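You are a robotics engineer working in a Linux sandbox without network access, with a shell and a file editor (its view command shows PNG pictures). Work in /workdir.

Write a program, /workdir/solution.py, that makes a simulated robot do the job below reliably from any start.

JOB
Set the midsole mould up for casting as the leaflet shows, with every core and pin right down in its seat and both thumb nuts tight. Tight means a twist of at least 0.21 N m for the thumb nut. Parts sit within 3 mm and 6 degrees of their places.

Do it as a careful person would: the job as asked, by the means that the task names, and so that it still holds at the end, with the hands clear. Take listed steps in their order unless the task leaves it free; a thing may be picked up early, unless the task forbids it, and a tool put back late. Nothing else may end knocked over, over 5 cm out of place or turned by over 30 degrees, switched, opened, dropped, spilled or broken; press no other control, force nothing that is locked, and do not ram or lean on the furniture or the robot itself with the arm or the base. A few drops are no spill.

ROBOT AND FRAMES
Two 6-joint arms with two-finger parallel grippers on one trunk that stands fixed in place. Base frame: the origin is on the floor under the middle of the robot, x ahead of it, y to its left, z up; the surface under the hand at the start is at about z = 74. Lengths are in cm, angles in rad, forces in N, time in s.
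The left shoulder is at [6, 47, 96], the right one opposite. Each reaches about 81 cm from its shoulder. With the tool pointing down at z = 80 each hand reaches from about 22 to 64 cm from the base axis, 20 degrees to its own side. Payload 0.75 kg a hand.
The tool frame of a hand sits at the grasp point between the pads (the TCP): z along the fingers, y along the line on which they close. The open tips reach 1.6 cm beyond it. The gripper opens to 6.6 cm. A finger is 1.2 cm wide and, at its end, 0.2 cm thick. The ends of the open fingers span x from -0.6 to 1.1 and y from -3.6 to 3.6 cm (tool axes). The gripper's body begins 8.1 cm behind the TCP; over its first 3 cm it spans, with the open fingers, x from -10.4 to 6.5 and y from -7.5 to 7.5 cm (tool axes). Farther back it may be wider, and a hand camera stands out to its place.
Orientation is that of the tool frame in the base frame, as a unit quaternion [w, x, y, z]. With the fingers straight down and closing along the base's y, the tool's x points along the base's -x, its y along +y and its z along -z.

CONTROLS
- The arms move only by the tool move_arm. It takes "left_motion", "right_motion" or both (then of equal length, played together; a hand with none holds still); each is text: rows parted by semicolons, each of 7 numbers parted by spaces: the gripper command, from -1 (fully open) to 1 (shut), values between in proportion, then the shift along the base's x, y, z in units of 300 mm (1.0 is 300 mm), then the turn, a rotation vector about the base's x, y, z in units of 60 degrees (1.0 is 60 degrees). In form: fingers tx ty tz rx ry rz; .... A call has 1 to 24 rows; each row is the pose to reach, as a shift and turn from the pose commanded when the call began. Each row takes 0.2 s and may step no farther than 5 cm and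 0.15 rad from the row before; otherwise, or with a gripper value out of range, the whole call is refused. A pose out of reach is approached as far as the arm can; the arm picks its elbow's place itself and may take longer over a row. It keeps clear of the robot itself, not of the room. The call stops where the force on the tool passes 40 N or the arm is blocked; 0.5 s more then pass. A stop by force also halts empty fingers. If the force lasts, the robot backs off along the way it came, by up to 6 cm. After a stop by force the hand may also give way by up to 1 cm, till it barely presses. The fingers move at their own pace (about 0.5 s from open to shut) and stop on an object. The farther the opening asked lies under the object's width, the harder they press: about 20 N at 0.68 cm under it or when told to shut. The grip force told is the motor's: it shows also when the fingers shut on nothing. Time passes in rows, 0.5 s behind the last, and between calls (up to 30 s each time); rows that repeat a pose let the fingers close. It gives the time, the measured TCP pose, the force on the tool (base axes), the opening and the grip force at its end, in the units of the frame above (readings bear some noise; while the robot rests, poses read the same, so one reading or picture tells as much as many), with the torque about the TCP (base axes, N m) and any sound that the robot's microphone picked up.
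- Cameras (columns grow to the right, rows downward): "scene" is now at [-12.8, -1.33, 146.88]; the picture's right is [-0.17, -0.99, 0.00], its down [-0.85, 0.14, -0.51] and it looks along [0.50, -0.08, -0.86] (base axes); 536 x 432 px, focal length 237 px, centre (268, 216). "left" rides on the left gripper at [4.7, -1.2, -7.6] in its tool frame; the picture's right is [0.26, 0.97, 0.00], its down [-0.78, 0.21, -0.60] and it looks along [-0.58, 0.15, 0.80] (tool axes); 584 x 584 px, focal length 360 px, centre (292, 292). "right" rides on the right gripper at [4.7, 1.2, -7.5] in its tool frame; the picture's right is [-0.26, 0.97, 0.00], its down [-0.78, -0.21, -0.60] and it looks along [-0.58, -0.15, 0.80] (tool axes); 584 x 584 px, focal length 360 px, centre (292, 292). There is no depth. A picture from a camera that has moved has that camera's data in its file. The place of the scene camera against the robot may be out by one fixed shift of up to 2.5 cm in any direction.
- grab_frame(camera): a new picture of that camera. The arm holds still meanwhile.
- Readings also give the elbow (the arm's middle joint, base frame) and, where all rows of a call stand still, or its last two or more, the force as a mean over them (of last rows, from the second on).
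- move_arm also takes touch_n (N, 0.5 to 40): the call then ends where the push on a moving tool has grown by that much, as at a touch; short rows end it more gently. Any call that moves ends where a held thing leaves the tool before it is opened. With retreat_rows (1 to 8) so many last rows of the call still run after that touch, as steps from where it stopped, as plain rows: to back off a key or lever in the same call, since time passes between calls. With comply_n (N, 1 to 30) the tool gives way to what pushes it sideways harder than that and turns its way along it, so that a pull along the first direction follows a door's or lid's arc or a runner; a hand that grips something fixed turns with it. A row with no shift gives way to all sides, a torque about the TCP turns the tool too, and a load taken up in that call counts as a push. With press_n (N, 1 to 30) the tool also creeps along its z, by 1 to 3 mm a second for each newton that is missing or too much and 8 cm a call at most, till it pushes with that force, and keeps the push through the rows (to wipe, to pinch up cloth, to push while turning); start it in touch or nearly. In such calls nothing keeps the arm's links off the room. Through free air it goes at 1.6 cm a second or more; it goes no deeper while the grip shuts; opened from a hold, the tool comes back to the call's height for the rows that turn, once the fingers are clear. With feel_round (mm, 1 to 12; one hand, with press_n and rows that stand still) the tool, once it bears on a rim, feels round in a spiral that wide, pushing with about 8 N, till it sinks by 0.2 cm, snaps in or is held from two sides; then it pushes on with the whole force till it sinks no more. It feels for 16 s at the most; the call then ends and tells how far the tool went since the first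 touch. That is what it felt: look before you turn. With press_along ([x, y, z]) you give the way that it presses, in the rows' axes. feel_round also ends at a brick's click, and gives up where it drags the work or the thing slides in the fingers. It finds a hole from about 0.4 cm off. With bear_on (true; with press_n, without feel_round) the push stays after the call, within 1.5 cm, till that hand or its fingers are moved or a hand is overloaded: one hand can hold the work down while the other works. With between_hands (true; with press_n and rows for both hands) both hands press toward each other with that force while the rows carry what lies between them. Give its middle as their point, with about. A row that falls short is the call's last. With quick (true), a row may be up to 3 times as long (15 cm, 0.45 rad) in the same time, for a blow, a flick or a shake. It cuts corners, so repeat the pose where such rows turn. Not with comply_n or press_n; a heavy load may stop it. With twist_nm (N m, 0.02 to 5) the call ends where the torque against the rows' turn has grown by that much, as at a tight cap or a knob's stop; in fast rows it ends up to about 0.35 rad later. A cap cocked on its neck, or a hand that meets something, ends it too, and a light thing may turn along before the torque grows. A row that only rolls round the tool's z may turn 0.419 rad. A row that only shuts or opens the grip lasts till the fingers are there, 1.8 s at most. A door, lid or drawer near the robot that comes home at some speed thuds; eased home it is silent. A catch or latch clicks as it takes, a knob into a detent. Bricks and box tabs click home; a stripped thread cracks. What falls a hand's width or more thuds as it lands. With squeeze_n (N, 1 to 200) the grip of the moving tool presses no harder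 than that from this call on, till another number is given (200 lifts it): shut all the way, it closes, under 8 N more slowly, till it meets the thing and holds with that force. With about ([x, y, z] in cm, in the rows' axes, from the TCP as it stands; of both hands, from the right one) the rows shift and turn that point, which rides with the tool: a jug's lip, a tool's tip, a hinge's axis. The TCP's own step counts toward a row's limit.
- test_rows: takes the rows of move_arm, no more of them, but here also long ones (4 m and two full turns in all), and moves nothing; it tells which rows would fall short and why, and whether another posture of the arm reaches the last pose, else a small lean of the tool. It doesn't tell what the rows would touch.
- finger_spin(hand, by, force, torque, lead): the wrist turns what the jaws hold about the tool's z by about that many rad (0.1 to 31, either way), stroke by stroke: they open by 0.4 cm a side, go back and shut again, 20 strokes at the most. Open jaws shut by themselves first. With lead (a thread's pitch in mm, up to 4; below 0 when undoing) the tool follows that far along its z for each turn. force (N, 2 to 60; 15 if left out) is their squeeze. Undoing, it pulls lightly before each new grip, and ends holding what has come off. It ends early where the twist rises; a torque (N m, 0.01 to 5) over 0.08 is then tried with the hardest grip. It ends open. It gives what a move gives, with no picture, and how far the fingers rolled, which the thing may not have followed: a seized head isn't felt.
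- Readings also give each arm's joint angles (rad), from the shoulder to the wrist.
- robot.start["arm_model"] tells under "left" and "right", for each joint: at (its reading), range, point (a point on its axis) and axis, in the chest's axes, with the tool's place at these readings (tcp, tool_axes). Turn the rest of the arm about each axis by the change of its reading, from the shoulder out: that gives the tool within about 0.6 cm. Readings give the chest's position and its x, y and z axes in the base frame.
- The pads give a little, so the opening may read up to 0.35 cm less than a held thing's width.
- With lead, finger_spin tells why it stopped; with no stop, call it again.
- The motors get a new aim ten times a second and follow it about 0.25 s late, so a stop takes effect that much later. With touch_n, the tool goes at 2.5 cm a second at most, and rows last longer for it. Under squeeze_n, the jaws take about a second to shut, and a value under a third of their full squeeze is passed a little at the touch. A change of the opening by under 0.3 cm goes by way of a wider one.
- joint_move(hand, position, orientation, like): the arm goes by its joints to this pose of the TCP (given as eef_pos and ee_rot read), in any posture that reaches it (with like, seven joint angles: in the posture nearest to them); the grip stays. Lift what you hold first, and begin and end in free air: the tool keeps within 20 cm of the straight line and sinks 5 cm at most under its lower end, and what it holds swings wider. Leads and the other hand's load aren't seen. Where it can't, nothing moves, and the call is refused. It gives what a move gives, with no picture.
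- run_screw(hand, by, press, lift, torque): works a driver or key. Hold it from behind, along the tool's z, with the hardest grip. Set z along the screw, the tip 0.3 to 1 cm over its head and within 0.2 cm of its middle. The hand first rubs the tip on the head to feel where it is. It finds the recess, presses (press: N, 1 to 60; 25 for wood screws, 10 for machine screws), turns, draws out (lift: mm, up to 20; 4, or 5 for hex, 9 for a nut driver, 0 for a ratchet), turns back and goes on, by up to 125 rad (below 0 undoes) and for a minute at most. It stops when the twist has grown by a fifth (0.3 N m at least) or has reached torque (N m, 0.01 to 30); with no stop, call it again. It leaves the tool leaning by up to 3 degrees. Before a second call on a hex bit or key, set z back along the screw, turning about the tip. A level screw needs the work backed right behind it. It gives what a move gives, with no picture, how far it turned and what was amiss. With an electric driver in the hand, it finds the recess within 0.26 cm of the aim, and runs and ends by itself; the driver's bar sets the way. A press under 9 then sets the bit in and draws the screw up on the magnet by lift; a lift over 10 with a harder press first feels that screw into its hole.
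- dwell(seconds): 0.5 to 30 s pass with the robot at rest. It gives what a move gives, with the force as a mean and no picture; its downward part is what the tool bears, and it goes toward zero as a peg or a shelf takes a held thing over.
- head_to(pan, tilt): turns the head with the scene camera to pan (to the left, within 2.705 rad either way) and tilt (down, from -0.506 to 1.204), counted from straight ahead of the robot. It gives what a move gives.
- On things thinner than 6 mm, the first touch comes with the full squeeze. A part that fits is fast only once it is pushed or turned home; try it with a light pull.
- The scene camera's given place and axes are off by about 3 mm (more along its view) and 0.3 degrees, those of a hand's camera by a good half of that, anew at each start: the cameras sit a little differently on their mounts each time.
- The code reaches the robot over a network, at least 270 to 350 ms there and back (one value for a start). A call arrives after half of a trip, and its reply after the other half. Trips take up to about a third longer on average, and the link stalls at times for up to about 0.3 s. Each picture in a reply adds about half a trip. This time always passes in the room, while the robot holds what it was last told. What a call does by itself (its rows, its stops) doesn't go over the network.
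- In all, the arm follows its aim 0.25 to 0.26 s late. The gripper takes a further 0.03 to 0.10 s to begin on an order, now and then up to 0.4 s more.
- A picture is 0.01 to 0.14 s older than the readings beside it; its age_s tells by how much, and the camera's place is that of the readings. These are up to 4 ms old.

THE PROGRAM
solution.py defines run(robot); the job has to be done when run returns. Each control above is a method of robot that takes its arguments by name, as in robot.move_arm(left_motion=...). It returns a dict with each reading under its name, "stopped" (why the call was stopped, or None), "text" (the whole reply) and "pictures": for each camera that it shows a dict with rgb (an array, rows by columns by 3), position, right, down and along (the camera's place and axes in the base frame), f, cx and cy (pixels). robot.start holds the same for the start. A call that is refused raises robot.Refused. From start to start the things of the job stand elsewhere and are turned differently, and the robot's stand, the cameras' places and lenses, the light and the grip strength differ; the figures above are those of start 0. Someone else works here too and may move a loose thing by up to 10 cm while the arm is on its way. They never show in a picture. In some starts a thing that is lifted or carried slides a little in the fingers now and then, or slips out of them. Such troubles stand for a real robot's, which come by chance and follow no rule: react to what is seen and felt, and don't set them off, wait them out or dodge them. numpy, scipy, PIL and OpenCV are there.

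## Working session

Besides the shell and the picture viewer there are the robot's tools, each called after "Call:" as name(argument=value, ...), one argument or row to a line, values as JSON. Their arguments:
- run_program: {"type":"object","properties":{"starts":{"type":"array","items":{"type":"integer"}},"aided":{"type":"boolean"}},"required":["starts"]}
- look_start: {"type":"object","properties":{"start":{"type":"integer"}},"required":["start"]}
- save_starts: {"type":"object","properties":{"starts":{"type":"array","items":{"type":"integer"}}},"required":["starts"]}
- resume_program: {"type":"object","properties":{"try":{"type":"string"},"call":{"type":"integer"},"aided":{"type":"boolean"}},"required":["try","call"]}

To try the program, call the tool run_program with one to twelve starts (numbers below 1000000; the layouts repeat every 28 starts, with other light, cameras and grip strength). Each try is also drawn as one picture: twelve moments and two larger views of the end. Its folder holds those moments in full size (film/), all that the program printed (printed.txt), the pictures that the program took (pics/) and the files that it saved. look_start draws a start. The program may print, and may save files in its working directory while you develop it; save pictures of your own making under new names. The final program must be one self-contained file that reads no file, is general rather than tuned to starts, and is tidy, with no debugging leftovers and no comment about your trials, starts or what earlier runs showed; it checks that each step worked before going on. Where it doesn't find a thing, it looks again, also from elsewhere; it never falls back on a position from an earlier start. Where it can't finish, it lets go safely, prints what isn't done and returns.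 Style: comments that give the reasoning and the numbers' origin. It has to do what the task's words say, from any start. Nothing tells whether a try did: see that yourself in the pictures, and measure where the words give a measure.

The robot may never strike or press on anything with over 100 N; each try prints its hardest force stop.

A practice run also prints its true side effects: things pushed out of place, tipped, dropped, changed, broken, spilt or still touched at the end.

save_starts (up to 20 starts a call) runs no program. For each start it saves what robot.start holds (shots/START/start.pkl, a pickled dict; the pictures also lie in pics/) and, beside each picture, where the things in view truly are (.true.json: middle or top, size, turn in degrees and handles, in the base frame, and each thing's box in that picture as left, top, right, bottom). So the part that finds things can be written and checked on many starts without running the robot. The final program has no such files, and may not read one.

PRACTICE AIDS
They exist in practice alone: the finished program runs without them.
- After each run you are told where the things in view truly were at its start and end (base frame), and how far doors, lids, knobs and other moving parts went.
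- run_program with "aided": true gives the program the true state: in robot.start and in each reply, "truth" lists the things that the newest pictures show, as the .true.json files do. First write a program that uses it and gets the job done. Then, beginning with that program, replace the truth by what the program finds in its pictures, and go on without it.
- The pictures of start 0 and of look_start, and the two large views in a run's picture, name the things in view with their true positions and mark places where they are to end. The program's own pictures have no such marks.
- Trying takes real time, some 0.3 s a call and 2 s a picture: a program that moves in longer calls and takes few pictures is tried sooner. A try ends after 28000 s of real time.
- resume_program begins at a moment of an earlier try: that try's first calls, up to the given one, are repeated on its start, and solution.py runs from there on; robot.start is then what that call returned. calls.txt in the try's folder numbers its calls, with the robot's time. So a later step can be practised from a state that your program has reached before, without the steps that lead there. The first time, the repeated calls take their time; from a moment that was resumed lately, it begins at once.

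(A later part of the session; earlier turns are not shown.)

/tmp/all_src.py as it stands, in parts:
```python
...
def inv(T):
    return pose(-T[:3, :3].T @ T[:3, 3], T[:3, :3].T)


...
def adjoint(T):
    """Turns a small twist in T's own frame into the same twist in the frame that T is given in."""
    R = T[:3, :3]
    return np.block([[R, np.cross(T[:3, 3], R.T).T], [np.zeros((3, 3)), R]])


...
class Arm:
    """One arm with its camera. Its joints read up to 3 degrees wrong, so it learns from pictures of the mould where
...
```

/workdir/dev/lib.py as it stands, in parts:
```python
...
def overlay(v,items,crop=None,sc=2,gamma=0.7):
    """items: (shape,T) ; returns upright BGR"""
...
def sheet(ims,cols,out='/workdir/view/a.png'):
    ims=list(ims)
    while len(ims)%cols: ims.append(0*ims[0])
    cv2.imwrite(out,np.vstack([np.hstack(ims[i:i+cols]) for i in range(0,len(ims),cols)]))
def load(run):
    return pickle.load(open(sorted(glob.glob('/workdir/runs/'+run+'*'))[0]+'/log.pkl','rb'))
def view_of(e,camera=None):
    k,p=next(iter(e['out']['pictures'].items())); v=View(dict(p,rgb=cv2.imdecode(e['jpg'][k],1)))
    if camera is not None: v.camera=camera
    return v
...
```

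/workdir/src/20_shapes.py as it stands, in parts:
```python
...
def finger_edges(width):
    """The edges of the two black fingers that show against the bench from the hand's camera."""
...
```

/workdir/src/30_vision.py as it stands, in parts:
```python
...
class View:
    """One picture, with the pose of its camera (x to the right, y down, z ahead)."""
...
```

Call:
run_program(
  starts=[17,18,22,23,25,77,48,67,55,36,35,29],
  aided=true,
)

```text
start 17: the program ran to its end; ended at 1683 s after 760 calls; force stops 0; side effects: none; picture: runs/030_start17/film.png
truly, at the start (base frame, cm): core pin middle [51.2, -28.4, 76.0], turned -90.0 degrees; core pin middle [46.8, -32.2, 76.0], turned -90.0 degrees; core pin middle [51.2, -32.2, 76.0], turned -90.0 degrees; core pin middle [46.8, -36.0, 76.0], turned -90.0 degrees; core pin middle [51.2, -36.0, 76.0], turned -90.0 degrees; sprue bush middle [58.1, -46.4, 75.1], turned 20.0 degrees; guide pin middle [51.2, -39.8, 77.0], turned -90.0 degrees; guide pin middle [46.8, -43.6, 77.0], turned -90.0 degrees; guide pin middle [51.2, -43.6, 77.0], turned -90.0 degrees; heel core middle [38.7, -22.7, 75.1], turned -6.0 degrees; ball core middle [38.5, -34.3, 75.1], turned -107.0 degrees; arch core middle [31.2, -38.2, 74.6], turned 167.0 degrees; cover plate middle [34.3, 5.5, 75.6], turned -90.0 degrees; thumb nut middle [49.0, 16.9, 74.7], turned -55.0 degrees; thumb nut middle [66.1, 17.5, 74.7], turned 81.0 degrees; leaflet middle [67.5, -11.3, 87.3], turned -94.0 degrees
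truly, at the end (base frame, cm): core pin middle [46.2, -11.8, 78.2], turned -44.0 degrees; core pin middle [46.1, -7.7, 78.2], turned -44.0 degrees; core pin middle [46.6, -2.0, 78.2], turned -10.0 degrees; core pin middle [50.7, -7.6, 78.2], turned -12.0 degrees; sprue bush middle [48.9, -13.8, 79.0], turned 17.0 degrees; guide pin middle [44.7, -15.3, 78.2], turned -49.0 degrees; cover plate middle [48.6, -7.1, 79.4], turned -90.0 degrees; thumb nut middle [48.5, 4.6, 79.3], turned -37.0 degrees; thumb nut middle [48.5, -18.6, 79.3], turned 2.0 degrees; right outsole middle [52.5, 66.5, 75.5], turned -93.0 degrees
calls 760 cpu 83 setbacks 0

start 18: the program ran to its end; ended at 1748 s after 774 calls; force stops 0; side effects: none; picture: runs/030_start18/film.png
truly, at the start (base frame, cm): core pin middle [46.8, -28.4, 76.0], turned -90.0 degrees; core pin middle [46.8, -32.2, 76.0], turned -90.0 degrees; core pin middle [51.2, -32.2, 76.0], turned -90.0 degrees; core pin middle [46.8, -36.0, 76.0], turned -90.0 degrees; core pin middle [51.2, -36.0, 76.0], turned -90.0 degrees; sprue bush middle [60.2, -26.2, 75.1], turned -18.0 degrees; guide pin middle [51.2, -39.8, 77.0], turned -90.0 degrees; guide pin middle [46.8, -43.6, 77.0], turned -90.0 degrees; guide pin middle [51.2, -43.6, 77.0], turned -90.0 degrees; heel core middle [37.2, -18.5, 75.1], turned -100.0 degrees; ball core middle [31.5, -27.5, 75.1], turned -78.0 degrees; arch core middle [31.6, -34.9, 74.6], turned -110.0 degrees; cover plate middle [32.4, 1.6, 75.6], turned -91.0 degrees; thumb nut middle [32.6, 21.0, 74.7], turned 107.0 degrees; thumb nut middle [42.0, 13.0, 74.7], turned -1.0 degrees; leaflet middle [70.3, -0.1, 87.3], turned -86.0 degrees
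truly, at the end (base frame, cm): core pin middle [51.1, -11.7, 78.2], turned -71.0 degrees; core pin middle [50.3, -2.1, 78.2], turned 3.0 degrees; core pin middle [46.1, -7.7, 78.2], turned -18.0 degrees; core pin middle [46.6, -2.0, 78.2], turned 14.0 degrees; core pin middle [46.2, -11.8, 78.2], turned -44.0 degrees; core pin middle [50.7, -7.6, 78.2], turned 22.0 degrees; sprue bush middle [48.9, -13.8, 79.0], turned -38.0 degrees; guide pin middle [44.6, -15.3, 78.2], turned -16.0 degrees; heel core middle [48.5, -1.8, 77.5], turned -90.0 degrees; ball core middle [48.5, -9.9, 77.5], turned -90.0 degrees; cover plate middle [48.6, -7.1, 79.4], turned -90.0 degrees; thumb nut middle [48.5, -18.6, 79.3], turned 22.0 degrees; thumb nut middle [48.5, 4.6, 79.3], turned 14.0 degrees; right outsole middle [52.5, 66.5, 75.5], turned -93.0 degrees
calls 774 cpu 88 setbacks 0

start 22: the program ran to its end; ended at 1772 s after 761 calls; force stops 0; side effects: none; picture: runs/030_start22/film.png
truly, at the start (base frame, cm): core pin middle [46.8, -36.0, 76.0], turned -90.0 degrees; core pin middle [51.2, -36.0, 76.0], turned -90.0 degrees; sprue bush middle [56.6, -43.4, 75.1], turned 128.0 degrees; guide pin middle [51.2, -39.8, 77.0], turned -90.0 degrees; guide pin middle [46.8, -43.6, 77.0], turned -90.0 degrees; guide pin middle [51.2, -43.6, 77.0], turned -90.0 degrees; heel core middle [37.2, -29.7, 75.1], turned 118.0 degrees; ball core middle [30.0, -27.1, 75.1], turned -68.0 degrees; arch core middle [33.6, -39.8, 74.6], turned -70.0 degrees; cover plate middle [33.9, 4.5, 75.6], turned -102.0 degrees; thumb nut middle [42.9, 29.1, 74.7], turned 76.0 degrees; leaflet middle [70.5, -0.7, 87.3], turned -94.0 degrees
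truly, at the end (base frame, cm): core pin middle [50.3, -2.0, 78.2], turned -68.0 degrees; core pin middle [46.6, -2.0, 78.2], turned -14.0 degrees; sprue bush middle [48.9, -13.7, 79.0], turned 134.0 degrees; guide pin middle [52.4, 0.8, 78.2], turned -6.0 degrees; guide pin middle [44.6, -15.2, 78.2], turned -47.0 degrees; guide pin middle [44.6, 0.7, 78.2], turned -21.0 degrees; ball core middle [48.5, -9.9, 77.5], turned -90.0 degrees; cover plate middle [48.6, -7.1, 79.4], turned -90.0 degrees; thumb nut middle [48.5, 4.6, 79.3], turned 140.0 degrees; thumb nut middle [48.5, -18.6, 79.3], turned -46.0 degrees; right outsole middle [52.5, 66.5, 75.5], turned -93.0 degrees
calls 761 cpu 94 setbacks 0

start 23: the program ran to its end; ended at 1021 s after 526 calls; force stops 0; side effects: none; picture: runs/030_start23/film.png
truly, at the start (base frame, cm): core pin middle [46.8, -28.4, 76.0], turned -90.0 degrees; core pin middle [51.2, -28.4, 76.0], turned -90.0 degrees; core pin middle [46.8, -32.2, 76.0], turned -90.0 degrees; core pin middle [51.2, -32.2, 76.0], turned -90.0 degrees; core pin middle [46.8, -36.0, 76.0], turned -90.0 degrees; core pin middle [51.2, -36.0, 76.0], turned -90.0 degrees; sprue bush middle [42.7, -41.1, 75.1], turned 155.0 degrees; guide pin middle [51.2, -39.8, 77.0], turned -90.0 degrees; guide pin middle [46.8, -43.6, 77.0], turned -90.0 degrees; guide pin middle [51.2, -43.6, 77.0], turned -90.0 degrees; heel core middle [34.6, -20.1, 75.1], turned 37.0 degrees; ball core middle [34.1, -29.0, 75.1], turned -125.0 degrees; arch core middle [43.5, -29.3, 74.6], turned -104.0 degrees; cover plate middle [33.8, -1.6, 75.6], turned -96.0 degrees; thumb nut middle [45.2, 20.9, 74.7], turned 110.0 degrees; thumb nut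 middle [57.7, 20.2, 74.7], turned -10.0 degrees
truly, at the end (base frame, cm): core pin middle [46.8, -28.4, 76.0], turned -90.0 degrees; core pin middle [46.8, -36.0, 76.0], turned -90.0 degrees; core pin middle [51.2, -36.0, 76.0], turned -90.0 degrees; sprue bush middle [42.7, -41.1, 75.1], turned 155.0 degrees; guide pin middle [44.6, -15.2, 78.2], turned -51.0 degrees; guide pin middle [44.6, 0.8, 78.2], turned -30.0 degrees; heel core middle [48.5, -1.9, 77.5], turned -89.0 degrees; ball core middle [48.5, -9.9, 77.5], turned -92.0 degrees; cover plate middle [48.4, -7.1, 79.4], turned -90.0 degrees; thumb nut middle [45.2, 20.9, 74.7], turned 110.0 degrees; thumb nut middle [57.7, 20.2, 74.7], turned -10.0 degrees
the ball core has slipped out
the left camera can't make out the mould
the left camera can't make out the mould
the left camera can't make out the mould
the left camera can't make out the mould
the left camera can't make out the mould
the left camera can't make out the mould
the left camera can't make out the mould
the left camera can't make out the mould
the left camera can't make out the mould
the left camera can't make out the mould
the left camera can't make out the mould
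the left camera can't make out the mould
the left camera can't make out the mould
the left camera can't make out the mould
the left camera can't make out the mould
the left camera can't make out the mould
the left camera can't make out the mould
the left camera can't make out the mould
the left camera can't make out the mould
the left camera can't make out the mould
the left camera can't make out the mould
the left camera can't make out the mould
the left camera can't make out the mould
the left camera can't make out the mould
Gave up: the thumb nut couldn't be seated
Not done: thumb nut, thumb nut, core pin, core pin, core pin, core pin, core pin, core pin, sprue bush
calls 526 cpu 127 setbacks 25

start 25: the program ran to its end; ended at 1675 s after 718 calls; force stops 0; side effects: none; picture: runs/030_start25/film.png
truly, at the start (base frame, cm): core pin middle [41.8, -36.0, 76.0], turned -90.0 degrees; core pin middle [46.2, -36.0, 76.0], turned -90.0 degrees; sprue bush middle [56.2, -41.5, 75.1], turned 6.0 degrees; guide pin middle [46.2, -39.8, 77.0], turned -90.0 degrees; guide pin middle [41.8, -43.6, 77.0], turned -90.0 degrees; guide pin middle [46.2, -43.6, 77.0], turned -90.0 degrees; heel core middle [33.2, -29.2, 75.1], turned 57.0 degrees; ball core middle [32.8, -22.6, 75.1], turned -93.0 degrees; arch core middle [34.7, -34.3, 74.6], turned -59.0 degrees; cover plate middle [28.3, 0.3, 75.6], turned -88.0 degrees; thumb nut middle [43.6, 23.5, 74.7], turned 23.0 degrees; thumb nut middle [56.9, 21.4, 74.7], turned 6.0 degrees; leaflet middle [66.4, -15.1, 87.3], turned -85.0 degrees
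truly, at the end (base frame, cm): core pin middle [46.1, -11.6, 78.2], turned -80.0 degrees; core pin middle [45.3, -2.0, 78.2], turned -45.0 degrees; core pin middle [45.7, -7.6, 78.2], turned -12.0 degrees; core pin middle [41.6, -2.0, 78.2], turned -21.0 degrees; sprue bush middle [43.9, -13.5, 79.0], turned -8.0 degrees; guide pin middle [39.6, -15.2, 78.2], turned -79.0 degrees; guide pin middle [39.6, 0.8, 78.2], turned -48.0 degrees; heel core middle [43.5, -1.8, 77.5], turned 90.0 degrees; ball core middle [43.5, -9.9, 77.5], turned -90.0 degrees; cover plate middle [43.6, -6.9, 79.4], turned -90.0 degrees; thumb nut middle [43.5, -18.6, 79.3], turned -25.0 degrees; thumb nut middle [43.5, 4.6, 79.3], turned -15.0 degrees; right outsole middle [47.5, 66.5, 75.5], turned -93.0 degrees
calls 718 cpu 90 setbacks 0

start 77: the program ran to its end; ended at 1997 s after 849 calls; force stops 0; side effects: none; picture: runs/030_start77/film.png
truly, at the start (base frame, cm): core pin middle [42.3, -22.6, 75.0], turned 30.0 degrees; core pin middle [51.2, -28.4, 76.0], turned -90.0 degrees; core pin middle [46.8, -32.2, 76.0], turned -90.0 degrees; core pin middle [51.2, -32.2, 76.0], turned -90.0 degrees; core pin middle [46.8, -36.0, 76.0], turned -90.0 degrees; core pin middle [51.2, -36.0, 76.0], turned -90.0 degrees; sprue bush middle [61.5, -8.8, 75.1], turned -25.0 degrees; guide pin middle [51.2, -39.8, 77.0], turned -90.0 degrees; guide pin middle [46.8, -43.6, 77.0], turned -90.0 degrees; guide pin middle [51.2, -43.6, 77.0], turned -90.0 degrees; heel core middle [29.8, -28.0, 75.1], turned -143.0 degrees; ball core middle [34.7, -17.6, 75.1], turned -107.0 degrees; arch core middle [40.0, -36.0, 74.6], turned -67.0 degrees; cover plate middle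 [34.1, 2.0, 75.6], turned 79.0 degrees; thumb nut middle [37.8, 19.6, 74.7], turned -92.0 degrees; thumb nut middle [48.0, 31.7, 74.7], turned -62.0 degrees
truly, at the end (base frame, cm): core pin middle [46.1, -11.8, 78.2], turned 56.0 degrees; core pin middle [50.4, -2.0, 78.2], turned 2.0 degrees; core pin middle [51.0, -11.8, 78.2], turned -55.0 degrees; core pin middle [46.6, -2.1, 78.2], turned 0.0 degrees; core pin middle [46.1, -7.7, 78.2], turned -22.0 degrees; core pin middle [50.6, -7.7, 78.2], turned -46.0 degrees; sprue bush middle [48.8, -13.7, 79.0], turned 5.0 degrees; guide pin middle [44.6, -15.2, 78.2], turned -32.0 degrees; guide pin middle [44.6, 0.8, 78.2], turned -75.0 degrees; ball core middle [48.4, -9.9, 77.5], turned -89.0 degrees; cover plate middle [48.6, -7.0, 79.4], turned -90.0 degrees; thumb nut middle [48.5, 4.6, 79.3], turned -30.0 degrees; thumb nut middle [48.5, -18.6, 79.3], turned -102.0 degrees; right outsole middle [52.5, 66.5, 75.5], turned -93.0 degrees
calls 849 cpu 130 setbacks 0

start 48: the program ran to its end; ended at 2054 s after 866 calls; force stops 0; side effects: none; picture: runs/030_start48/film.png
truly, at the start (base frame, cm): core pin middle [39.5, -24.0, 74.6], turned 43.0 degrees; core pin middle [46.2, -28.4, 76.0], turned -90.0 degrees; core pin middle [41.8, -32.2, 76.0], turned -90.0 degrees; core pin middle [46.2, -32.2, 76.0], turned -90.0 degrees; core pin middle [41.8, -36.0, 76.0], turned -90.0 degrees; core pin middle [46.2, -36.0, 76.0], turned -90.0 degrees; sprue bush middle [41.7, -50.7, 75.1], turned -112.0 degrees; guide pin middle [46.2, -39.8, 77.0], turned -90.0 degrees; guide pin middle [41.8, -43.6, 77.0], turned -90.0 degrees; guide pin middle [46.2, -43.6, 77.0], turned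 -90.0 degrees; heel core middle [30.5, -27.5, 75.1], turned -63.0 degrees; ball core middle [29.2, -33.3, 75.1], turned -169.0 degrees; arch core middle [33.6, -38.4, 74.6], turned -91.0 degrees; cover plate middle [29.2, -0.3, 75.6], turned -86.0 degrees; thumb nut middle [49.8, 15.8, 74.7], turned 45.0 degrees; thumb nut middle [55.6, 15.4, 74.7], turned 91.0 degrees
truly, at the end (base frame, cm): core pin middle [41.2, -11.7, 78.2], turned 74.0 degrees; core pin middle [46.1, -11.6, 78.2], turned -34.0 degrees; core pin middle [41.1, -7.6, 78.2], turned 9.0 degrees; core pin middle [45.7, -7.6, 78.2], turned 24.0 degrees; sprue bush middle [43.9, -13.5, 79.0], turned -39.0 degrees; guide pin middle [39.6, -15.2, 78.2], turned -15.0 degrees; ball core middle [43.5, -9.9, 77.5], turned -90.0 degrees; cover plate middle [43.6, -6.9, 79.4], turned -90.0 degrees; thumb nut middle [43.5, -18.6, 79.3], turned -10.0 degrees; thumb nut middle [43.5, 4.6, 79.3], turned 73.0 degrees; right outsole middle [47.5, 66.5, 75.5], turned -93.0 degrees
the core pin isn't down in its seat
calls 866 cpu 137 setbacks 1

start 67: the program ran to its end; ended at 2129 s after 954 calls; force stops 0; side effects: none; picture: runs/030_start67/film.png
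truly, at the start (base frame, cm): core pin middle [56.8, -28.4, 76.0], turned -90.0 degrees; core pin middle [61.2, -28.4, 76.0], turned -90.0 degrees; core pin middle [56.8, -32.2, 76.0], turned -90.0 degrees; core pin middle [61.2, -32.2, 76.0], turned -90.0 degrees; core pin middle [56.8, -36.0, 76.0], turned -90.0 degrees; core pin middle [61.2, -36.0, 76.0], turned -90.0 degrees; sprue bush middle [46.8, -44.4, 75.1], turned -150.0 degrees; guide pin middle [61.2, -39.8, 77.0], turned -90.0 degrees; guide pin middle [56.8, -43.6, 77.0], turned -90.0 degrees; guide pin middle [61.2, -43.6, 77.0], turned -90.0 degrees; heel core middle [46.0, -21.1, 75.1], turned 154.0 degrees; ball core middle [47.6, -34.6, 75.1], turned -114.0 degrees; arch core middle [41.3, -35.3, 74.6], turned -63.0 degrees; cover plate middle [44.5, -2.8, 75.6], turned -92.0 degrees; thumb nut middle [51.0, 25.1, 74.7], turned 158.0 degrees; thumb nut middle [55.4, 17.2, 74.7], turned 77.0 degrees
truly, at the end (base frame, cm): core pin middle [60.3, -2.0, 78.2], turned 144.0 degrees; guide pin middle [54.6, 0.8, 78.2], turned -84.0 degrees; guide pin middle [62.4, 0.8, 78.2], turned -114.0 degrees; heel core middle [58.5, -1.8, 77.5], turned -92.0 degrees; ball core middle [58.4, -10.0, 77.5], turned 90.0 degrees; cover plate middle [58.6, -7.0, 79.4], turned -90.0 degrees; thumb nut middle [58.5, -18.6, 79.3], turned 109.0 degrees; thumb nut middle [58.5, 4.6, 79.3], turned 83.0 degrees
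calls 954 cpu 108 setbacks 0

start 55: the program ran to its end; ended at 1895 s after 806 calls; force stops 0; side effects: none; picture: runs/030_start55/film.png
truly, at the start (base frame, cm): core pin middle [51.2, -28.4, 76.0], turned -90.0 degrees; core pin middle [46.8, -32.2, 76.0], turned -90.0 degrees; core pin middle [51.2, -32.2, 76.0], turned -90.0 degrees; core pin middle [46.8, -36.0, 76.0], turned -90.0 degrees; core pin middle [51.2, -36.0, 76.0], turned -90.0 degrees; sprue bush middle [38.0, -44.7, 75.1], turned -37.0 degrees; guide pin middle [51.2, -39.8, 77.0], turned -90.0 degrees; guide pin middle [46.8, -43.6, 77.0], turned -90.0 degrees; guide pin middle [51.2, -43.6, 77.0], turned -90.0 degrees; heel core middle [31.7, -21.6, 75.1], turned -47.0 degrees; ball core middle [39.7, -28.4, 75.1], turned -77.0 degrees; arch core middle [30.6, -30.2, 74.6], turned -60.0 degrees; cover plate middle [34.5, 0.0, 75.6], turned -89.0 degrees; thumb nut middle [46.1, 17.0, 74.7], turned -82.0 degrees; thumb nut middle [67.5, 18.6, 74.7], turned -151.0 degrees; leaflet middle [70.9, -7.9, 87.3], turned -95.0 degrees
truly, at the end (base frame, cm): core pin middle [46.1, -7.6, 78.2], turned -44.0 degrees; core pin middle [51.1, -11.8, 78.2], turned -67.0 degrees; sprue bush middle [48.9, -13.7, 79.0], turned -104.0 degrees; ball core middle [48.5, -9.9, 77.5], turned -89.0 degrees; cover plate middle [48.6, -7.1, 79.4], turned -90.0 degrees; thumb nut middle [48.5, 4.6, 79.3], turned -72.0 degrees; thumb nut middle [48.5, -18.6, 79.3], turned 89.0 degrees; right outsole middle [52.5, 66.5, 75.5], turned -93.0 degrees
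calls 806 cpu 112 setbacks 0

start 36: the program ran to its end; ended at 2137 s after 982 calls; force stops 0; side effects: none; picture: runs/030_start36/film.png
truly, at the start (base frame, cm): core pin middle [54.2, -27.4, 75.9], turned 57.0 degrees; core pin middle [61.2, -28.4, 76.0], turned -90.0 degrees; core pin middle [56.8, -32.2, 76.0], turned -90.0 degrees; core pin middle [61.2, -32.2, 76.0], turned -90.0 degrees; core pin middle [56.8, -36.0, 76.0], turned -90.0 degrees; core pin middle [61.2, -36.0, 76.0], turned -90.0 degrees; sprue bush middle [40.2, -42.4, 75.1], turned -17.0 degrees; guide pin middle [61.2, -39.8, 77.0], turned -90.0 degrees; guide pin middle [56.8, -43.6, 77.0], turned -90.0 degrees; guide pin middle [61.2, -43.6, 77.0], turned -90.0 degrees; heel core middle [42.3, -27.6, 75.1], turned -60.0 degrees; ball core middle [48.4, -28.5, 75.1], turned -85.0 degrees; arch core middle [45.5, -39.0, 74.6], turned 169.0 degrees; cover plate middle [43.4, -2.7, 75.6], turned -93.0 degrees; thumb nut middle [55.4, 12.9, 74.7], turned -132.0 degrees; thumb nut middle [55.3, 19.6, 74.7], turned -42.0 degrees
truly, at the end (base frame, cm): core pin middle [60.2, -1.9, 78.2], turned -169.0 degrees; sprue bush middle [58.8, -13.7, 79.0], turned 37.0 degrees; guide pin middle [54.6, 0.8, 78.2], turned -5.0 degrees; guide pin middle [62.4, 0.8, 78.2], turned -147.0 degrees; heel core middle [58.5, -1.8, 77.5], turned 89.0 degrees; ball core middle [58.4, -9.9, 77.5], turned -90.0 degrees; cover plate middle [58.5, -7.0, 79.4], turned -89.0 degrees; thumb nut middle [58.5, 4.6, 79.3], turned -95.0 degrees; thumb nut middle [58.5, -18.6, 79.3], turned -59.0 degrees
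the thumb nut isn't where it was
calls 982 cpu 115 setbacks 1

start 35: the program ran to its end; ended at 1874 s after 831 calls; force stops 0; side effects: none; picture: runs/030_start35/film.png
truly, at the start (base frame, cm): core pin middle [46.8, -28.4, 76.0], turned -90.0 degrees; sprue bush middle [35.9, -35.8, 75.1], turned -176.0 degrees; guide pin middle [51.2, -39.8, 77.0], turned -90.0 degrees; guide pin middle [46.8, -43.6, 77.0], turned -90.0 degrees; guide pin middle [51.2, -43.6, 77.0], turned -90.0 degrees; heel core middle [29.6, -22.8, 75.1], turned -71.0 degrees; ball core middle [38.9, -27.2, 75.1], turned -101.0 degrees; arch core middle [29.6, -34.6, 74.6], turned -57.0 degrees; cover plate middle [32.5, 2.3, 75.6], turned -91.0 degrees; thumb nut middle [42.0, 13.4, 74.7], turned -127.0 degrees; thumb nut middle [51.0, 18.2, 74.7], turned -74.0 degrees; leaflet middle [70.3, -3.0, 87.3], turned -97.0 degrees
truly, at the end (base frame, cm): guide pin middle [52.5, 0.7, 78.2], turned 11.0 degrees; guide pin middle [44.6, 0.8, 78.2], turned -9.0 degrees; heel core middle [48.5, -1.8, 77.5], turned 89.0 degrees; ball core middle [48.5, -9.9, 77.5], turned -89.0 degrees; cover plate middle [48.6, -7.1, 79.4], turned -90.0 degrees; thumb nut middle [48.5, -18.6, 79.3], turned 162.0 degrees; thumb nut middle [48.5, 4.6, 79.3], turned -63.0 degrees; right outsole middle [52.5, 66.5, 75.5], turned -93.0 degrees
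calls 831 cpu 92 setbacks 0

start 29: the program ran to its end; ended at 745 s after 300 calls; force stops 0; side effects: none; picture: runs/030_start29/film.png
truly, at the start (base frame, cm): core pin middle [51.2, -32.2, 76.0], turned -90.0 degrees; core pin middle [46.8, -36.0, 76.0], turned -90.0 degrees; core pin middle [51.2, -36.0, 76.0], turned -90.0 degrees; sprue bush middle [30.2, -37.0, 75.1], turned 133.0 degrees; guide pin middle [51.2, -39.8, 77.0], turned -90.0 degrees; guide pin middle [46.8, -43.6, 77.0], turned -90.0 degrees; guide pin middle [51.2, -43.6, 77.0], turned -90.0 degrees; heel core middle [30.6, -18.5, 75.1], turned 8.0 degrees; ball core middle [39.2, -26.3, 75.1], turned -87.0 degrees; arch core middle [35.6, -35.2, 74.6], turned -161.0 degrees; cover plate middle [33.2, 5.2, 75.6], turned -88.0 degrees; thumb nut middle [37.5, 27.8, 74.7], turned -121.0 degrees; leaflet middle [70.0, -9.6, 87.3], turned -79.0 degrees
truly, at the end (base frame, cm): core pin middle [51.2, -28.4, 76.0], turned -90.0 degrees; core pin middle [46.8, -32.2, 76.0], turned -90.0 degrees; core pin middle [51.2, -32.2, 76.0], turned -90.0 degrees; core pin middle [46.8, -36.0, 76.0], turned -90.0 degrees; core pin middle [51.2, -36.0, 76.0], turned -90.0 degrees; sprue bush middle [30.2, -37.0, 75.1], turned 133.0 degrees; heel core middle [48.6, -1.8, 77.5], turned -90.0 degrees; cover plate middle [48.4, -6.9, 81.0], turned -91.0 degrees; thumb nut middle [37.5, 27.8, 74.7], turned -121.0 degrees; thumb nut middle [50.8, 23.2, 74.7], turned -115.0 degrees; right outsole middle [52.5, 66.5, 75.5], turned -93.0 degrees
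the cover plate doesn't show in the fingers
the cover plate isn't where it was
the cover plate can't be gripped where it lies
the cover plate can't be gripped where it lies
the cover plate can't be gripped where it lies
the cover plate can't be gripped where it lies
the cover plate can't be gripped where it lies
the cover plate can't be gripped where it lies
the cover plate can't be gripped where it lies
the cover plate can't be gripped where it lies
the cover plate can't be gripped where it lies
the cover plate can't be gripped where it lies
Gave up: the cover plate couldn't be seated
Not done: cover plate, thumb nut, thumb nut, core pin, core pin, core pin, core pin, core pin, core pin, sprue bush
calls 300 cpu 134 setbacks 2
```

```bash
cd /workdir; sed -E 's/ +/ /g' runs/030_start23/trace.txt | cut -c1-170 | awk '$1>255' | head -60; echo ======; sed -E 's/ +/ /g' runs/030_start29/trace.txt | cut -c1-170 | grep -A60 "TAKE cover" | head -70
```

```text
 256 0 mount False [0. 0. 0.]
 256 0 learn l mould 0.78/210 innov [-0. -0.1 0. ] rest [-0. -0.1 0. ]
 256 0 SETBACK in calibrate : the left camera can't make out the mould
 256 0 recover
 258 565 TAKE thumb nut left cost 0.2 tilt0.26 az-0.40 st0.0 | tilt0.26 az-0.79 st0.0 tip [0.1 0. 0.7] 
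 258 565 calibrate
 260 0 mount False [0. 0. 0.]
 260 0 learn l mould 0.75/183 innov [ 0. -0.1 0.1] rest [ 0. -0.1 0.1]
 262 0 mount False [0. 0. 0.]
 262 0 learn l mould 0.77/210 innov [ 0.2 0.1 -0. ] rest [ 0.2 0.1 -0. ]
 264 0 mount False [0. 0. 0.]
 264 0 learn l mould 0.88/187 innov [-0.1 0.2 0. ] rest [-0.1 0.2 0. ]
 266 0 mount False [0. 0. 0.]
 266 0 learn l mould 0.93/269 innov [0. 0.2 0.1] rest [0. 0.1 0.1]
 268 0 mount False [0. 0. 0.]
 268 0 learn l mould 0.80/211 innov [ 0.1 -0.2 0. ] rest [ 0.1 -0.2 0. ]
 268 0 SETBACK in calibrate : the left camera can't make out the mould
 268 0 recover
 270 585 TAKE thumb nut left cost 0.2 tilt0.26 az-0.40 st0.0 | tilt0.26 az-0.79 st0.0 tip [0.1 0. 0.7] 
 270 585 calibrate
 272 0 mount False [0. 0. 0.]
 272 0 learn l mould 0.77/190 innov [ 0.1 0.3 -0. ] rest [ 0.1 0.3 -0. ]
 274 0 mount False [0. 0. 0.]
 274 0 learn l mould 0.78/214 innov [ 0.1 0.1 -0.2] rest [ 0.1 0.1 -0.1]
 276 0 mount False [0. 0. 0.]
 276 0 learn l mould 0.90/194 innov [ 0.1 -0.2 -0.1] rest [ 0.1 -0.2 -0.1]
 278 0 mount False [0. 0. 0.]
 278 0 learn l mould 0.91/265 innov [-0. 0.2 0.2] rest [-0. 0.2 0.2]
 280 0 mount False [0. 0. 0.]
 280 0 learn l mould 0.81/217 innov [-0.2 -0.2 -0.1] rest [-0.1 -0.2 -0.1]
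 280 0 SETBACK in calibrate : the left camera can't make out the mould
 280 0 recover
 282 604 TAKE thumb nut left cost 0.2 tilt0.26 az-0.40 st0.0 | tilt0.26 az-1.18 st0.0 tip [0.1 0. 0.7] RELAY [33. 0.]
 282 604 calibrate
 284 0 mount False [0. 0. 0.]
 284 0 learn l mould 0.76/176 innov [-0.1 0.3 -0. ] rest [-0.1 0.2 -0. ]
 286 0 mount False [0. 0. 0.]
 286 0 learn l mould 0.78/215 innov [ 0.3 -0.1 -0.1] rest [ 0.3 -0.1 -0.1]
 288 0 mount False [0. 0. 0.]
 288 0 learn l mould 0.89/190 innov [-0.2 0.1 -0.1] rest [-0.2 0.1 -0.1]
 290 0 mount False [0. 0. 0.]
 290 0 learn l mould 0.90/266 innov [-0.2 0.1 0.1] rest [-0.1 0.1 0.1]
 292 0 mount False [0. 0. 0.]
 292 0 learn l mould 0.79/208 innov [ 0.2 -0. 0.1] rest [ 0.2 -0. 0.1]
 292 0 SETBACK in calibrate : the left camera can't make out the mould
 292 0 recover
 294 625 TAKE thumb nut left cost 0.2 tilt0.26 az-0.40 st0.0 | tilt0.26 az-1.18 st0.0 tip [0.1 0. 0.7] RELAY [33. 0.]
 294 625 calibrate
 296 0 mount False [0. 0. 0.]
 296 0 learn l mould 0.74/183 innov [ 0.2 -0.2 0.2] rest [ 0.2 -0.2 0.2]
 298 0 mount False [0. 0. 0.]
 298 0 learn l mould 0.79/215 innov [ 0. -0. -0.1] rest [ 0. -0. -0.1]
 300 0 mount False [0. 0. 0.]
 300 0 learn l mould 0.89/192 innov [-0.2 0.3 0. ] rest [-0.2 0.2 0. ]
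 302 0 mount False [0. 0. 0.]
 302 0 learn l mould 0.91/257 innov [0.2 0.1 0.1] rest [0.2 0.1 0.1]
 304 0 mount False [0. 0. 0.]
 304 0 learn l mould 0.80/213 innov [-0.2 -0.2 -0. ] rest [-0.2 -0.1 -0. ]
 304 0 SETBACK in calibrate : the left camera can't make out the mould
 304 0 recover
======
 185 0 TAKE cover plate right cost 3.4 tilt0.44 az0.04 st0.3 | tilt0.44 az0.01 st0.2 tip [-1.8 0.3 1.6] 
 187 0 measure cover plate True 0.98/206 moved [ 1.4 0.1 -0.2] at [35.5 5.4 73.7] yaw -87.5+-17.2 TRUE [33.2, 5.2, 75.6] y-88 t0
 188 420 settle [-0.3 0.8 0.5] -> [-0.3 0.8 0.5] 0 F [-2.9 -8.4 2.4]
 189 422 shut 1.4 21.2
 192 0 load 0.97/130 vs grip [ 0.2 -0.1 -0.5] lean 1.2 yaw -88.0 TRUE [29.5, -1.0, 77.9] y-89 t1
 194 0 load 0.85/114 vs grip [ 0.2 -0.1 -0.6] lean 0.5 yaw -89.0 TRUE [38.7, -6.8, 86.0] y-90 t1
 194 0 insert at [0. 0. 0.]
 196 0 load 0.89/120 vs grip [ 0.2 -0.1 -0.6] lean 0.6 yaw -89.4 TRUE [48.0, -7.5, 83.5] y-90 t1
 198 441 settle [-1.1 -0. -1.4] -> [-0. 0.7 -0.6] 1 F [-5.6 -6.3 -5.2]
 198 441 mouth at 80.40 floor 77.80 give [0.45 0.28 1. ] reach 139
 199 443 push [2.2 0. 2.2] goal z 80.15 F [-1.8 -2.6 -4.4] w 1.36 TRUE [48.7, -7.1, 82.0] y-91 t1
 200 447 circle [-0.1 0.6 0.8] goal z 80.07 F [-2.6 -4.9 -4.7] w 1.36 TRUE [48.4, -7.0, 81.8] y-91 t1
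 201 449 push [0.5 0.4 1.8] goal z 79.70 F [-3.7 -5.6 -3. ] w 1.36 TRUE [48.5, -7.1, 81.5] y-91 t1
 202 451 push [1. 1.3 4.4] goal z 79.43 F [-1.6 -1.8 -2.2] w 1.36 TRUE [48.6, -7.0, 81.5] y-91 t1
 203 455 circle [0.7 1.8 2.5] goal z 79.57 F [-0.6 -0.2 -3.9] w 1.36 TRUE [48.5, -6.9, 81.5] y-92 t1
 204 460 circle [1. 2.2 2.6] goal z 79.52 F [-6.2 -7. -1.3] w 1.4 TRUE [48.6, -6.9, 81.4] y-92 t1
 205 464 circle [0.7 1.2 4. ] goal z 79.49 F [-5.1 -5.6 -5.6] w 1.4 TRUE [48.5, -7.0, 81.5] y-92 t1
 206 469 circle [1.2 1.7 4. ] goal z 79.49 F [ 0.1 0.5 -4.6] w 1.4 TRUE [48.6, -6.9, 81.5] y-92 t1
 206 469 sink cover plate False 8
 208 0 load 0.90/126 vs grip [0.4 0.3 0.1] lean 1.3 yaw -91.1 TRUE [48.5, -7.0, 81.5] y-92 t2
 210 0 load 0.43/64 SLID vs grip [0.7 1.2 2.8] lean 2.7 yaw -91.9 TRUE [48.7, -7.1, 80.5] y-90 t5
 212 0 load 0.71/102 SLID vs grip [ 1.5 1. -1.9] lean 3.7 yaw -90.5 TRUE [48.7, -7.1, 80.5] y-90 t5
 214 0 SETBACK in see_load : the cover plate doesn't show in the fingers
 214 0 recover
 214 0 lower
 215 483 push [0.8 1. 2.4] goal z 80.91 F [5. 5.8 1.8] w 1.44 TRUE [47.9, -6.9, 81.3] y-92 t6
 216 484 push [2. 0.4 2.3] goal z 80.54 F [3.3 3.5 8.9] w 1.44 TRUE [48.1, -6.8, 81.0] y-91 t7
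 217 486 push [0.9 0.3 5.7] goal z 80.17 F [-4.1 -3.3 13.2] w 1.44 TRUE [48.2, -6.8, 81.0] y-91 t7
 219 490 TAKE cover plate right cost 2.7 tilt0.49 az0.03 st0.2 | tilt0.44 az0.01 st0.2 tip [-1.8 0.2 1.8] 
 221 0 measure cover plate False 0.25/49 moved [0. 0. 0.] at [50.8 -6.3 79. ] yaw -88.0+-5.7 TRUE [48.4, -6.9, 81.0] y-91 t8
 221 0 SETBACK in take : the cover plate isn't where it was
 221 0 recover
 223 498 overview
 226 0 gone something brass [ 33.8 -37.8 74. ]
 226 0 gone something brass [51.9 21.5 74. ]
 226 0 gone something brass [39.1 25.4 74. ]
 226 0 new something brass [39.8 28.7 74. ] yaw 0 lean 0 
 226 0 new something brass [53.4 24.1 74. ] yaw 0 lean 0 
 226 0 new something brass [ 33.2 -37.7 74. ] yaw 0 lean 0 
 226 0 views of [ 56. -13.9 76. ] (22, [(0.8, 0.0)])
 228 0 learn r rack 1.00/33 innov [-1.2 -1.4 0. ] rest [-1.1 -1.4 0. ]
 228 0 views of [ 56. -13.9 76. ] (22, [(0.4, 0.5)])
 230 0 learn r rack 0.76/26 innov [-0.3 0.4 -0.1] rest [-0.3 0.4 -0.1]
 230 0 views of [ 56. -13.9 76. ] (22, [(0.7, -0.7)])
 232 0 recover
 234 532 views of [ 57.6 -14.7 75.3] (22, [(0.4, 0.5)])
 236 0 views of [ 57.6 -14.7 75.3] (22, [(0.7, -0.7)])
 238 0 overview
 241 0 gone something brass [39.8 28.7 74. ]
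 241 0 gone something brass [53.4 24.1 74. ]
 241 0 gone something brass [ 33.2 -37.7 74. ]
 241 0 new something brass [39.8 28.7 74. ] yaw 0 lean 0 
 241 0 new something brass [53.4 24.1 74. ] yaw 0 lean 0 
 241 0 new something brass [ 33.1 -37.6 74. ] yaw 0 lean 0 
 241 0 views of [ 56. -14.7 76. ] (22, [(0.8, 0.0)])
 243 0 learn r rack 1.00/35 innov [ 0.5 -0.3 -0. ] rest [ 0.5 -0.3 -0. ]
 243 0 views of [ 56. -14.7 76. ] (22, [(0.4, 0.5)])
 245 0 learn r rack 0.78/29 innov [-0.5 0.5 -0.1] rest [-0.5 0.5 -0.1]
 245 0 views of [ 56. -14.7 76. ] (22, [(0.7, -0.7)])
 247 0 recover
 249 578 views of [ 56.2 -11.3 75.8] (22, [(0.4, 0.5)])
 251 0 views of [ 56.2 -11.3 75.8] (22, [(0.7, -0.7)])
 253 0 recover
 255 599 views of [ 56.1 -11.3 75.7] (22, [(0.4, 0.5)])
 257 0 views of [ 56.1 -11.3 75.7] (22, [(0.7, -0.7)])
 259 0 recover
 261 619 views of [ 56.2 -11.4 75.8] (22, [(0.4, 0.5)])
 263 0 views of [ 56.2 -11.4 75.8] (22, [(0.7, -0.7)])
 265 0 recover
 267 638 views of [ 56.1 -11.4 75.7] (22, [(0.4, 0.5)])
```

```bash
cd /workdir; cat > dev/m5.py <<'E'
exec(open('/workdir/dev/lib.py').read())
class R: pass
def arms(run):
    L=load(run); r=R(); o=L[0]['out']; r.start=dict(o,pictures={k:dict(p,rgb=cv2.imdecode(L[0]['jpg'][k],1)) for k,p in o['pictures'].items()})
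    return L,{s:Arm(r,s) for s in('left','right')}
def test(L,arm,n):
    e=L[n]; v=view_of(e); w=L[n-1]['out'][arm.side+'_width']
    table=finger_edges(w); expected=v.camera@inv(arm.given_mount); A=adjoint(arm.given_mount)
    v.hand=v.depth=np.full_like(v.depth,1e3)
    fit=v.fit(lambda eye:table,expected,A@arm.mount_cov@A.T,rounds=((24,3.0),)+View.WIDE)
    return v,fit,table,(inv(fit.T)@v.camera-arm.given_mount)[:3,3]*10,w
if __name__=='__main__' and sys.argv[1:]:
    L,A=arms(sys.argv[1]); arm=A[sys.argv[2]]; ims=[]
    for n in map(int,sys.argv[3:]):
        v,fit,table,d,w=test(L,arm,n); print(n,w,'%.2f/%d'%(fit.share,fit.count),d.round(1))
        ims.append(overlay(v,[(lambda eye:table,fit.T)],sc=1.5))
    sheet(ims[:2],2)
E
python3 dev/m5.py 030_start23 left 260 264 262 266 268; grep -n "def finger_edges" -A22 src/20_shapes.py; sed -n 1,135p src/30_vision.py
```

```text
260 6.59 0.48/55 [ 0.5  0.7 -0.3]
264 6.59 0.45/52 [0.3 0.6 0.1]
262 6.59 0.51/58 [-0.3  0.4  1.5]
266 6.59 0.52/60 [0.2 0.6 0.3]
268 6.59 0.43/50 [-1.4 -0.  -0.7]
72:def finger_edges(width):
73-    """The edges of the two black fingers that show against the bench from the hand's camera."""
74-    tables = []
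75-    for side in (-1, 1):
76-        def corner(x, out, z):
77-            return x, side * (width / 2 + out), z
78-        tables += [line(corner(-0.157, 0.02, 1.6), corner(-1.8, 0.473, -3.0), (0, -side, 0), 30),
79-                   line(corner(0.809, 0.315, 1.6), corner(1.449, 1.604, -1.5), (0, side, 0), 20),
80-                   line(corner(-0.06, 0.02, 1.6), corner(0.71, 0.02, 1.6), (0, 0, 1), 8)]
81-    return np.vstack(tables)
82-
83-
84-# Sections of a finger: z, least x, most x, and how far its inner and outer face lie beyond the opening.
85-FINGER = np.array([(1.6, -0.16, 0.81, 0.0, 0.32), (0.0, -0.75, 1.2, 0.1, 1.0), (-3.0, -1.8, 1.9, 0.3, 2.1),
86-                   (-5.7, -2.9, 3.2, 0.6, 2.4), (-8.1, -2.2, 2.2, 0.6, 2.4)])
87-TIP = np.array([0.33, 0.0, 1.6])            # midway between the fingers' ends
88-
89-
90-def finger_corners(sections, width, side):
91-    return [(x, side * (width / 2 + out), z) for z, low, high, inner, outer in sections
92-            for x in (low, (low + high) / 2, high) for out in (inner, outer)]
93-
94-


# ---------------------------------------------------------------- fitting shapes to pictures

class Fit:
    """A shape's pose as found in a picture, with its covariance (a twist in its own frame), how many edge points
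    were matched, and how many were in sight. The score tells rival fits apart."""

    def __init__(self, T, cov, count=0.0, in_sight=0.0, score=0.0, info=None):
        self.T, self.cov, self.count, self.in_sight, self.score, self.info = T, cov, count, in_sight, score, info
        self.share = count / max(in_sight, 1.0)


class View:
    """One picture, with the pose of its camera (x to the right, y down, z ahead)."""

    CELL = 3                # px; coarseness of the map of what stands in the way
    NARROW = ((4, 1.0), (2.5, 0.9), (2.5, 0.9))          # rounds of (search reach, blur), px
    WIDE = ((14, 2.5), (8, 1.8), (5, 1.2)) + NARROW[1:]

    def __init__(self, picture):
        self.rgb = picture["rgb"].astype(np.float32)
        self.f = picture["f"]
        self.centre = np.array([picture["cx"], picture["cy"]]) - 0.5
        self.size = np.array(self.rgb.shape[1::-1])
        axes = np.array([picture["right"], picture["down"], picture["along"]]).T
        self.camera = pose(picture["position"], Rotation.from_matrix(axes).as_matrix())
        self.blurs, self.hues = {}, None
        u, v = np.meshgrid(*(np.arange(1, n + 1, self.CELL) for n in self.size))
        self.cells = self.rays(np.dstack([u, v]))
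        self.hand = np.full(u.shape, 1e3, np.float32)
        self.depth = self.hand

    def rays(self, pixels):
        flat = (pixels - self.centre) / self.f
        return np.concatenate([flat, np.ones(flat.shape[:-1] + (1,))], -1)

    def pixels(self, points):
        """Where points given in the camera's frame show."""
        return points[..., :2] / np.maximum(points[..., 2:], 0.5) * self.f + self.centre

    def project(self, points):
        return self.pixels(apply(inv(self.camera), points))

    def on_level(self, pixels, height):
        rays = self.rays(np.asarray(pixels, float)) @ self.camera[:3, :3].T
        return self.camera[:3, 3] + rays * (height - self.camera[2, 3]) / np.minimum(rays[..., 2:], -1e-3)

    def inside(self, pixels, border=4):
        return ((pixels > border) & (pixels < self.size - 1 - border)).all(-1)

    def depth_of(self, solids):
        """The depth at which the solids begin, cell by cell and widened by one cell."""
        depth = np.full(self.hand.shape, 1e3, np.float32)
        for solid in solids:
            solid = solid.at(inv(self.camera))
            window = np.s_[:, :]
            if solid.points[:, 2].max() < 0.5:
                continue
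            if solid.points[:, 2].min() > 0.5:
                cells = self.pixels(solid.points) / self.CELL
                low, high = np.maximum(cells.min(0), 0).astype(int), np.maximum(cells.max(0) + 2, 0).astype(int)
                window = np.s_[low[1]:high[1], low[0]:high[0]]
            if depth[window].size:
                depth[window] = np.minimum(depth[window], solid.hit(np.zeros(3), self.cells[window]))
        return cv2.erode(depth, np.ones((3, 3)))

    def blocked_by(self, solids):
        """Names what may stand in front of the shapes looked for next, besides the hand."""
        self.depth = np.minimum(self.hand, self.depth_of(solids))

    def in_sight(self, pixels, depth):
        cell = np.clip(pixels / self.CELL, 0, np.array(self.depth.shape[::-1]) - 1).astype(int)
        return self.depth[cell[..., 1], cell[..., 0]] > depth - 0.1

    def blurred(self, sigma):
        if sigma not in self.blurs:
            self.blurs[sigma] = cv2.GaussianBlur(self.rgb, (0, 0), sigma)
        return self.blurs[sigma]

    def colours(self, pixels, sigma):
        return cv2.remap(self.blurred(sigma), pixels.astype(np.float32), None, cv2.INTER_LINEAR,
                         borderMode=cv2.BORDER_REPLICATE)

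    def lay(self, M, table):
        """Pixels, unit normals (toward the stronger side) and depths of the edges of a shape at M in the camera."""
        points = apply(M, table[:, :3])
        pixels = self.pixels(points)
        along, toward = (self.pixels(points + 0.01 * table[:, k:k + 3] @ M[:3, :3].T) - pixels for k in (3, 6))
        normals = unit(np.c_[-along[:, 1], along[:, 0]])
        return pixels, normals * np.sign((toward * normals).sum(1))[:, None], points[:, 2]

    def seek(self, table, pixels, normals, depth, reach, sigma):
        """Searches across each edge for a step of its colour. Gives the step's distance and its contrast."""
        pitch = max(0.5, sigma / 2)
        count = int(reach / pitch) + 2
        offsets = np.arange(-count, count + 1) * pitch
        track = pixels[:, None] + offsets[:, None] * normals[:, None]
        beside = 1.5 * max(sigma, 1) * np.c_[-normals[:, 1], normals[:, 0]][:, None]
        rgb = sum(self.colours(track + k * beside, sigma) for k in (-1, 0, 1)) / 3
        level = np.einsum("nkc,nc->nk", rgb, table[:, 9:12])
        rise = (level[:, 2:] - level[:, :-2]) * (sigma + 0.6) / (2 * pitch)
        rise = np.where(table[:, 13:] > 0, np.abs(rise), rise)
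        # A step counts against the brightness around it, so that dim pictures do as well as bright ones.
        contrast = rise / (rgb[:, 1:-1].mean(-1) + 25)
        peak = np.zeros(rise.shape, bool)
        peak[:, 1:-1] = (rise[:, 1:-1] >= rise[:, :-2]) & (rise[:, 1:-1] > rise[:, 2:])
        contrast = np.maximum(contrast, 0) * (peak & self.in_sight(track[:, 1:-1], depth[:, None]))
        offsets = offsets[1:-1]
        liking = contrast / (contrast + 0.06) * np.exp(-0.5 * (offsets / (0.8 * reach)) ** 2)
        rows, best = np.arange(len(table)), np.clip(liking.argmax(1), 1, len(offsets) - 2)
        before, top, after = (rise[rows, best + k] for k in (-1, 0, 1))
        fraction = np.clip(0.5 * (before - after) / np.minimum(before - 2 * top + after, -1e-6), -0.5, 0.5)
        # Mere shading rises just as much some pixels to either side.
        shading = np.minimum(*(rise[rows, np.clip(best + k, 0, len(offsets) - 1)] for k in (-5, 5)))
        sharp = np.clip(1 - shading / np.maximum(top, 1e-6), 0, 1)
        return offsets[best] + pitch * fraction, contrast[rows, best] * sharp

    def sightings(self, shape, T, reach, sigma):
        """The edge points of a shape at T that are in sight: their table, and in the picture their normals, where
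        they were found and with what contrast."""
        M = inv(self.camera) @ T
        table = shape(inv(M)[:3, 3])
        pixels, normals, depth = self.lay(M, table)
        seen = (depth > 2) & self.inside(pixels) & self.in_sight(pixels, depth)
        if seen.sum() < 10:
            return []
        offset, contrast = self.seek(table[seen], pixels[seen], normals[seen], depth[seen], reach, sigma)
        return [(self, table[seen], normals[seen], pixels[seen] + offset[:, None] * normals[seen], contrast)]

    def misses(self, T, table, normals, found):
        """How far edge points were found from where they would show at T, and how a twist of T changes that."""
        M = inv(self.camera) @ T
        points = apply(M, table[:, :3])
        slope = np.c_[normals, -(normals * points[:, :2]).sum(1) / points[:, 2]] * self.f / points[:, 2:] @ M[:3, :3]
```

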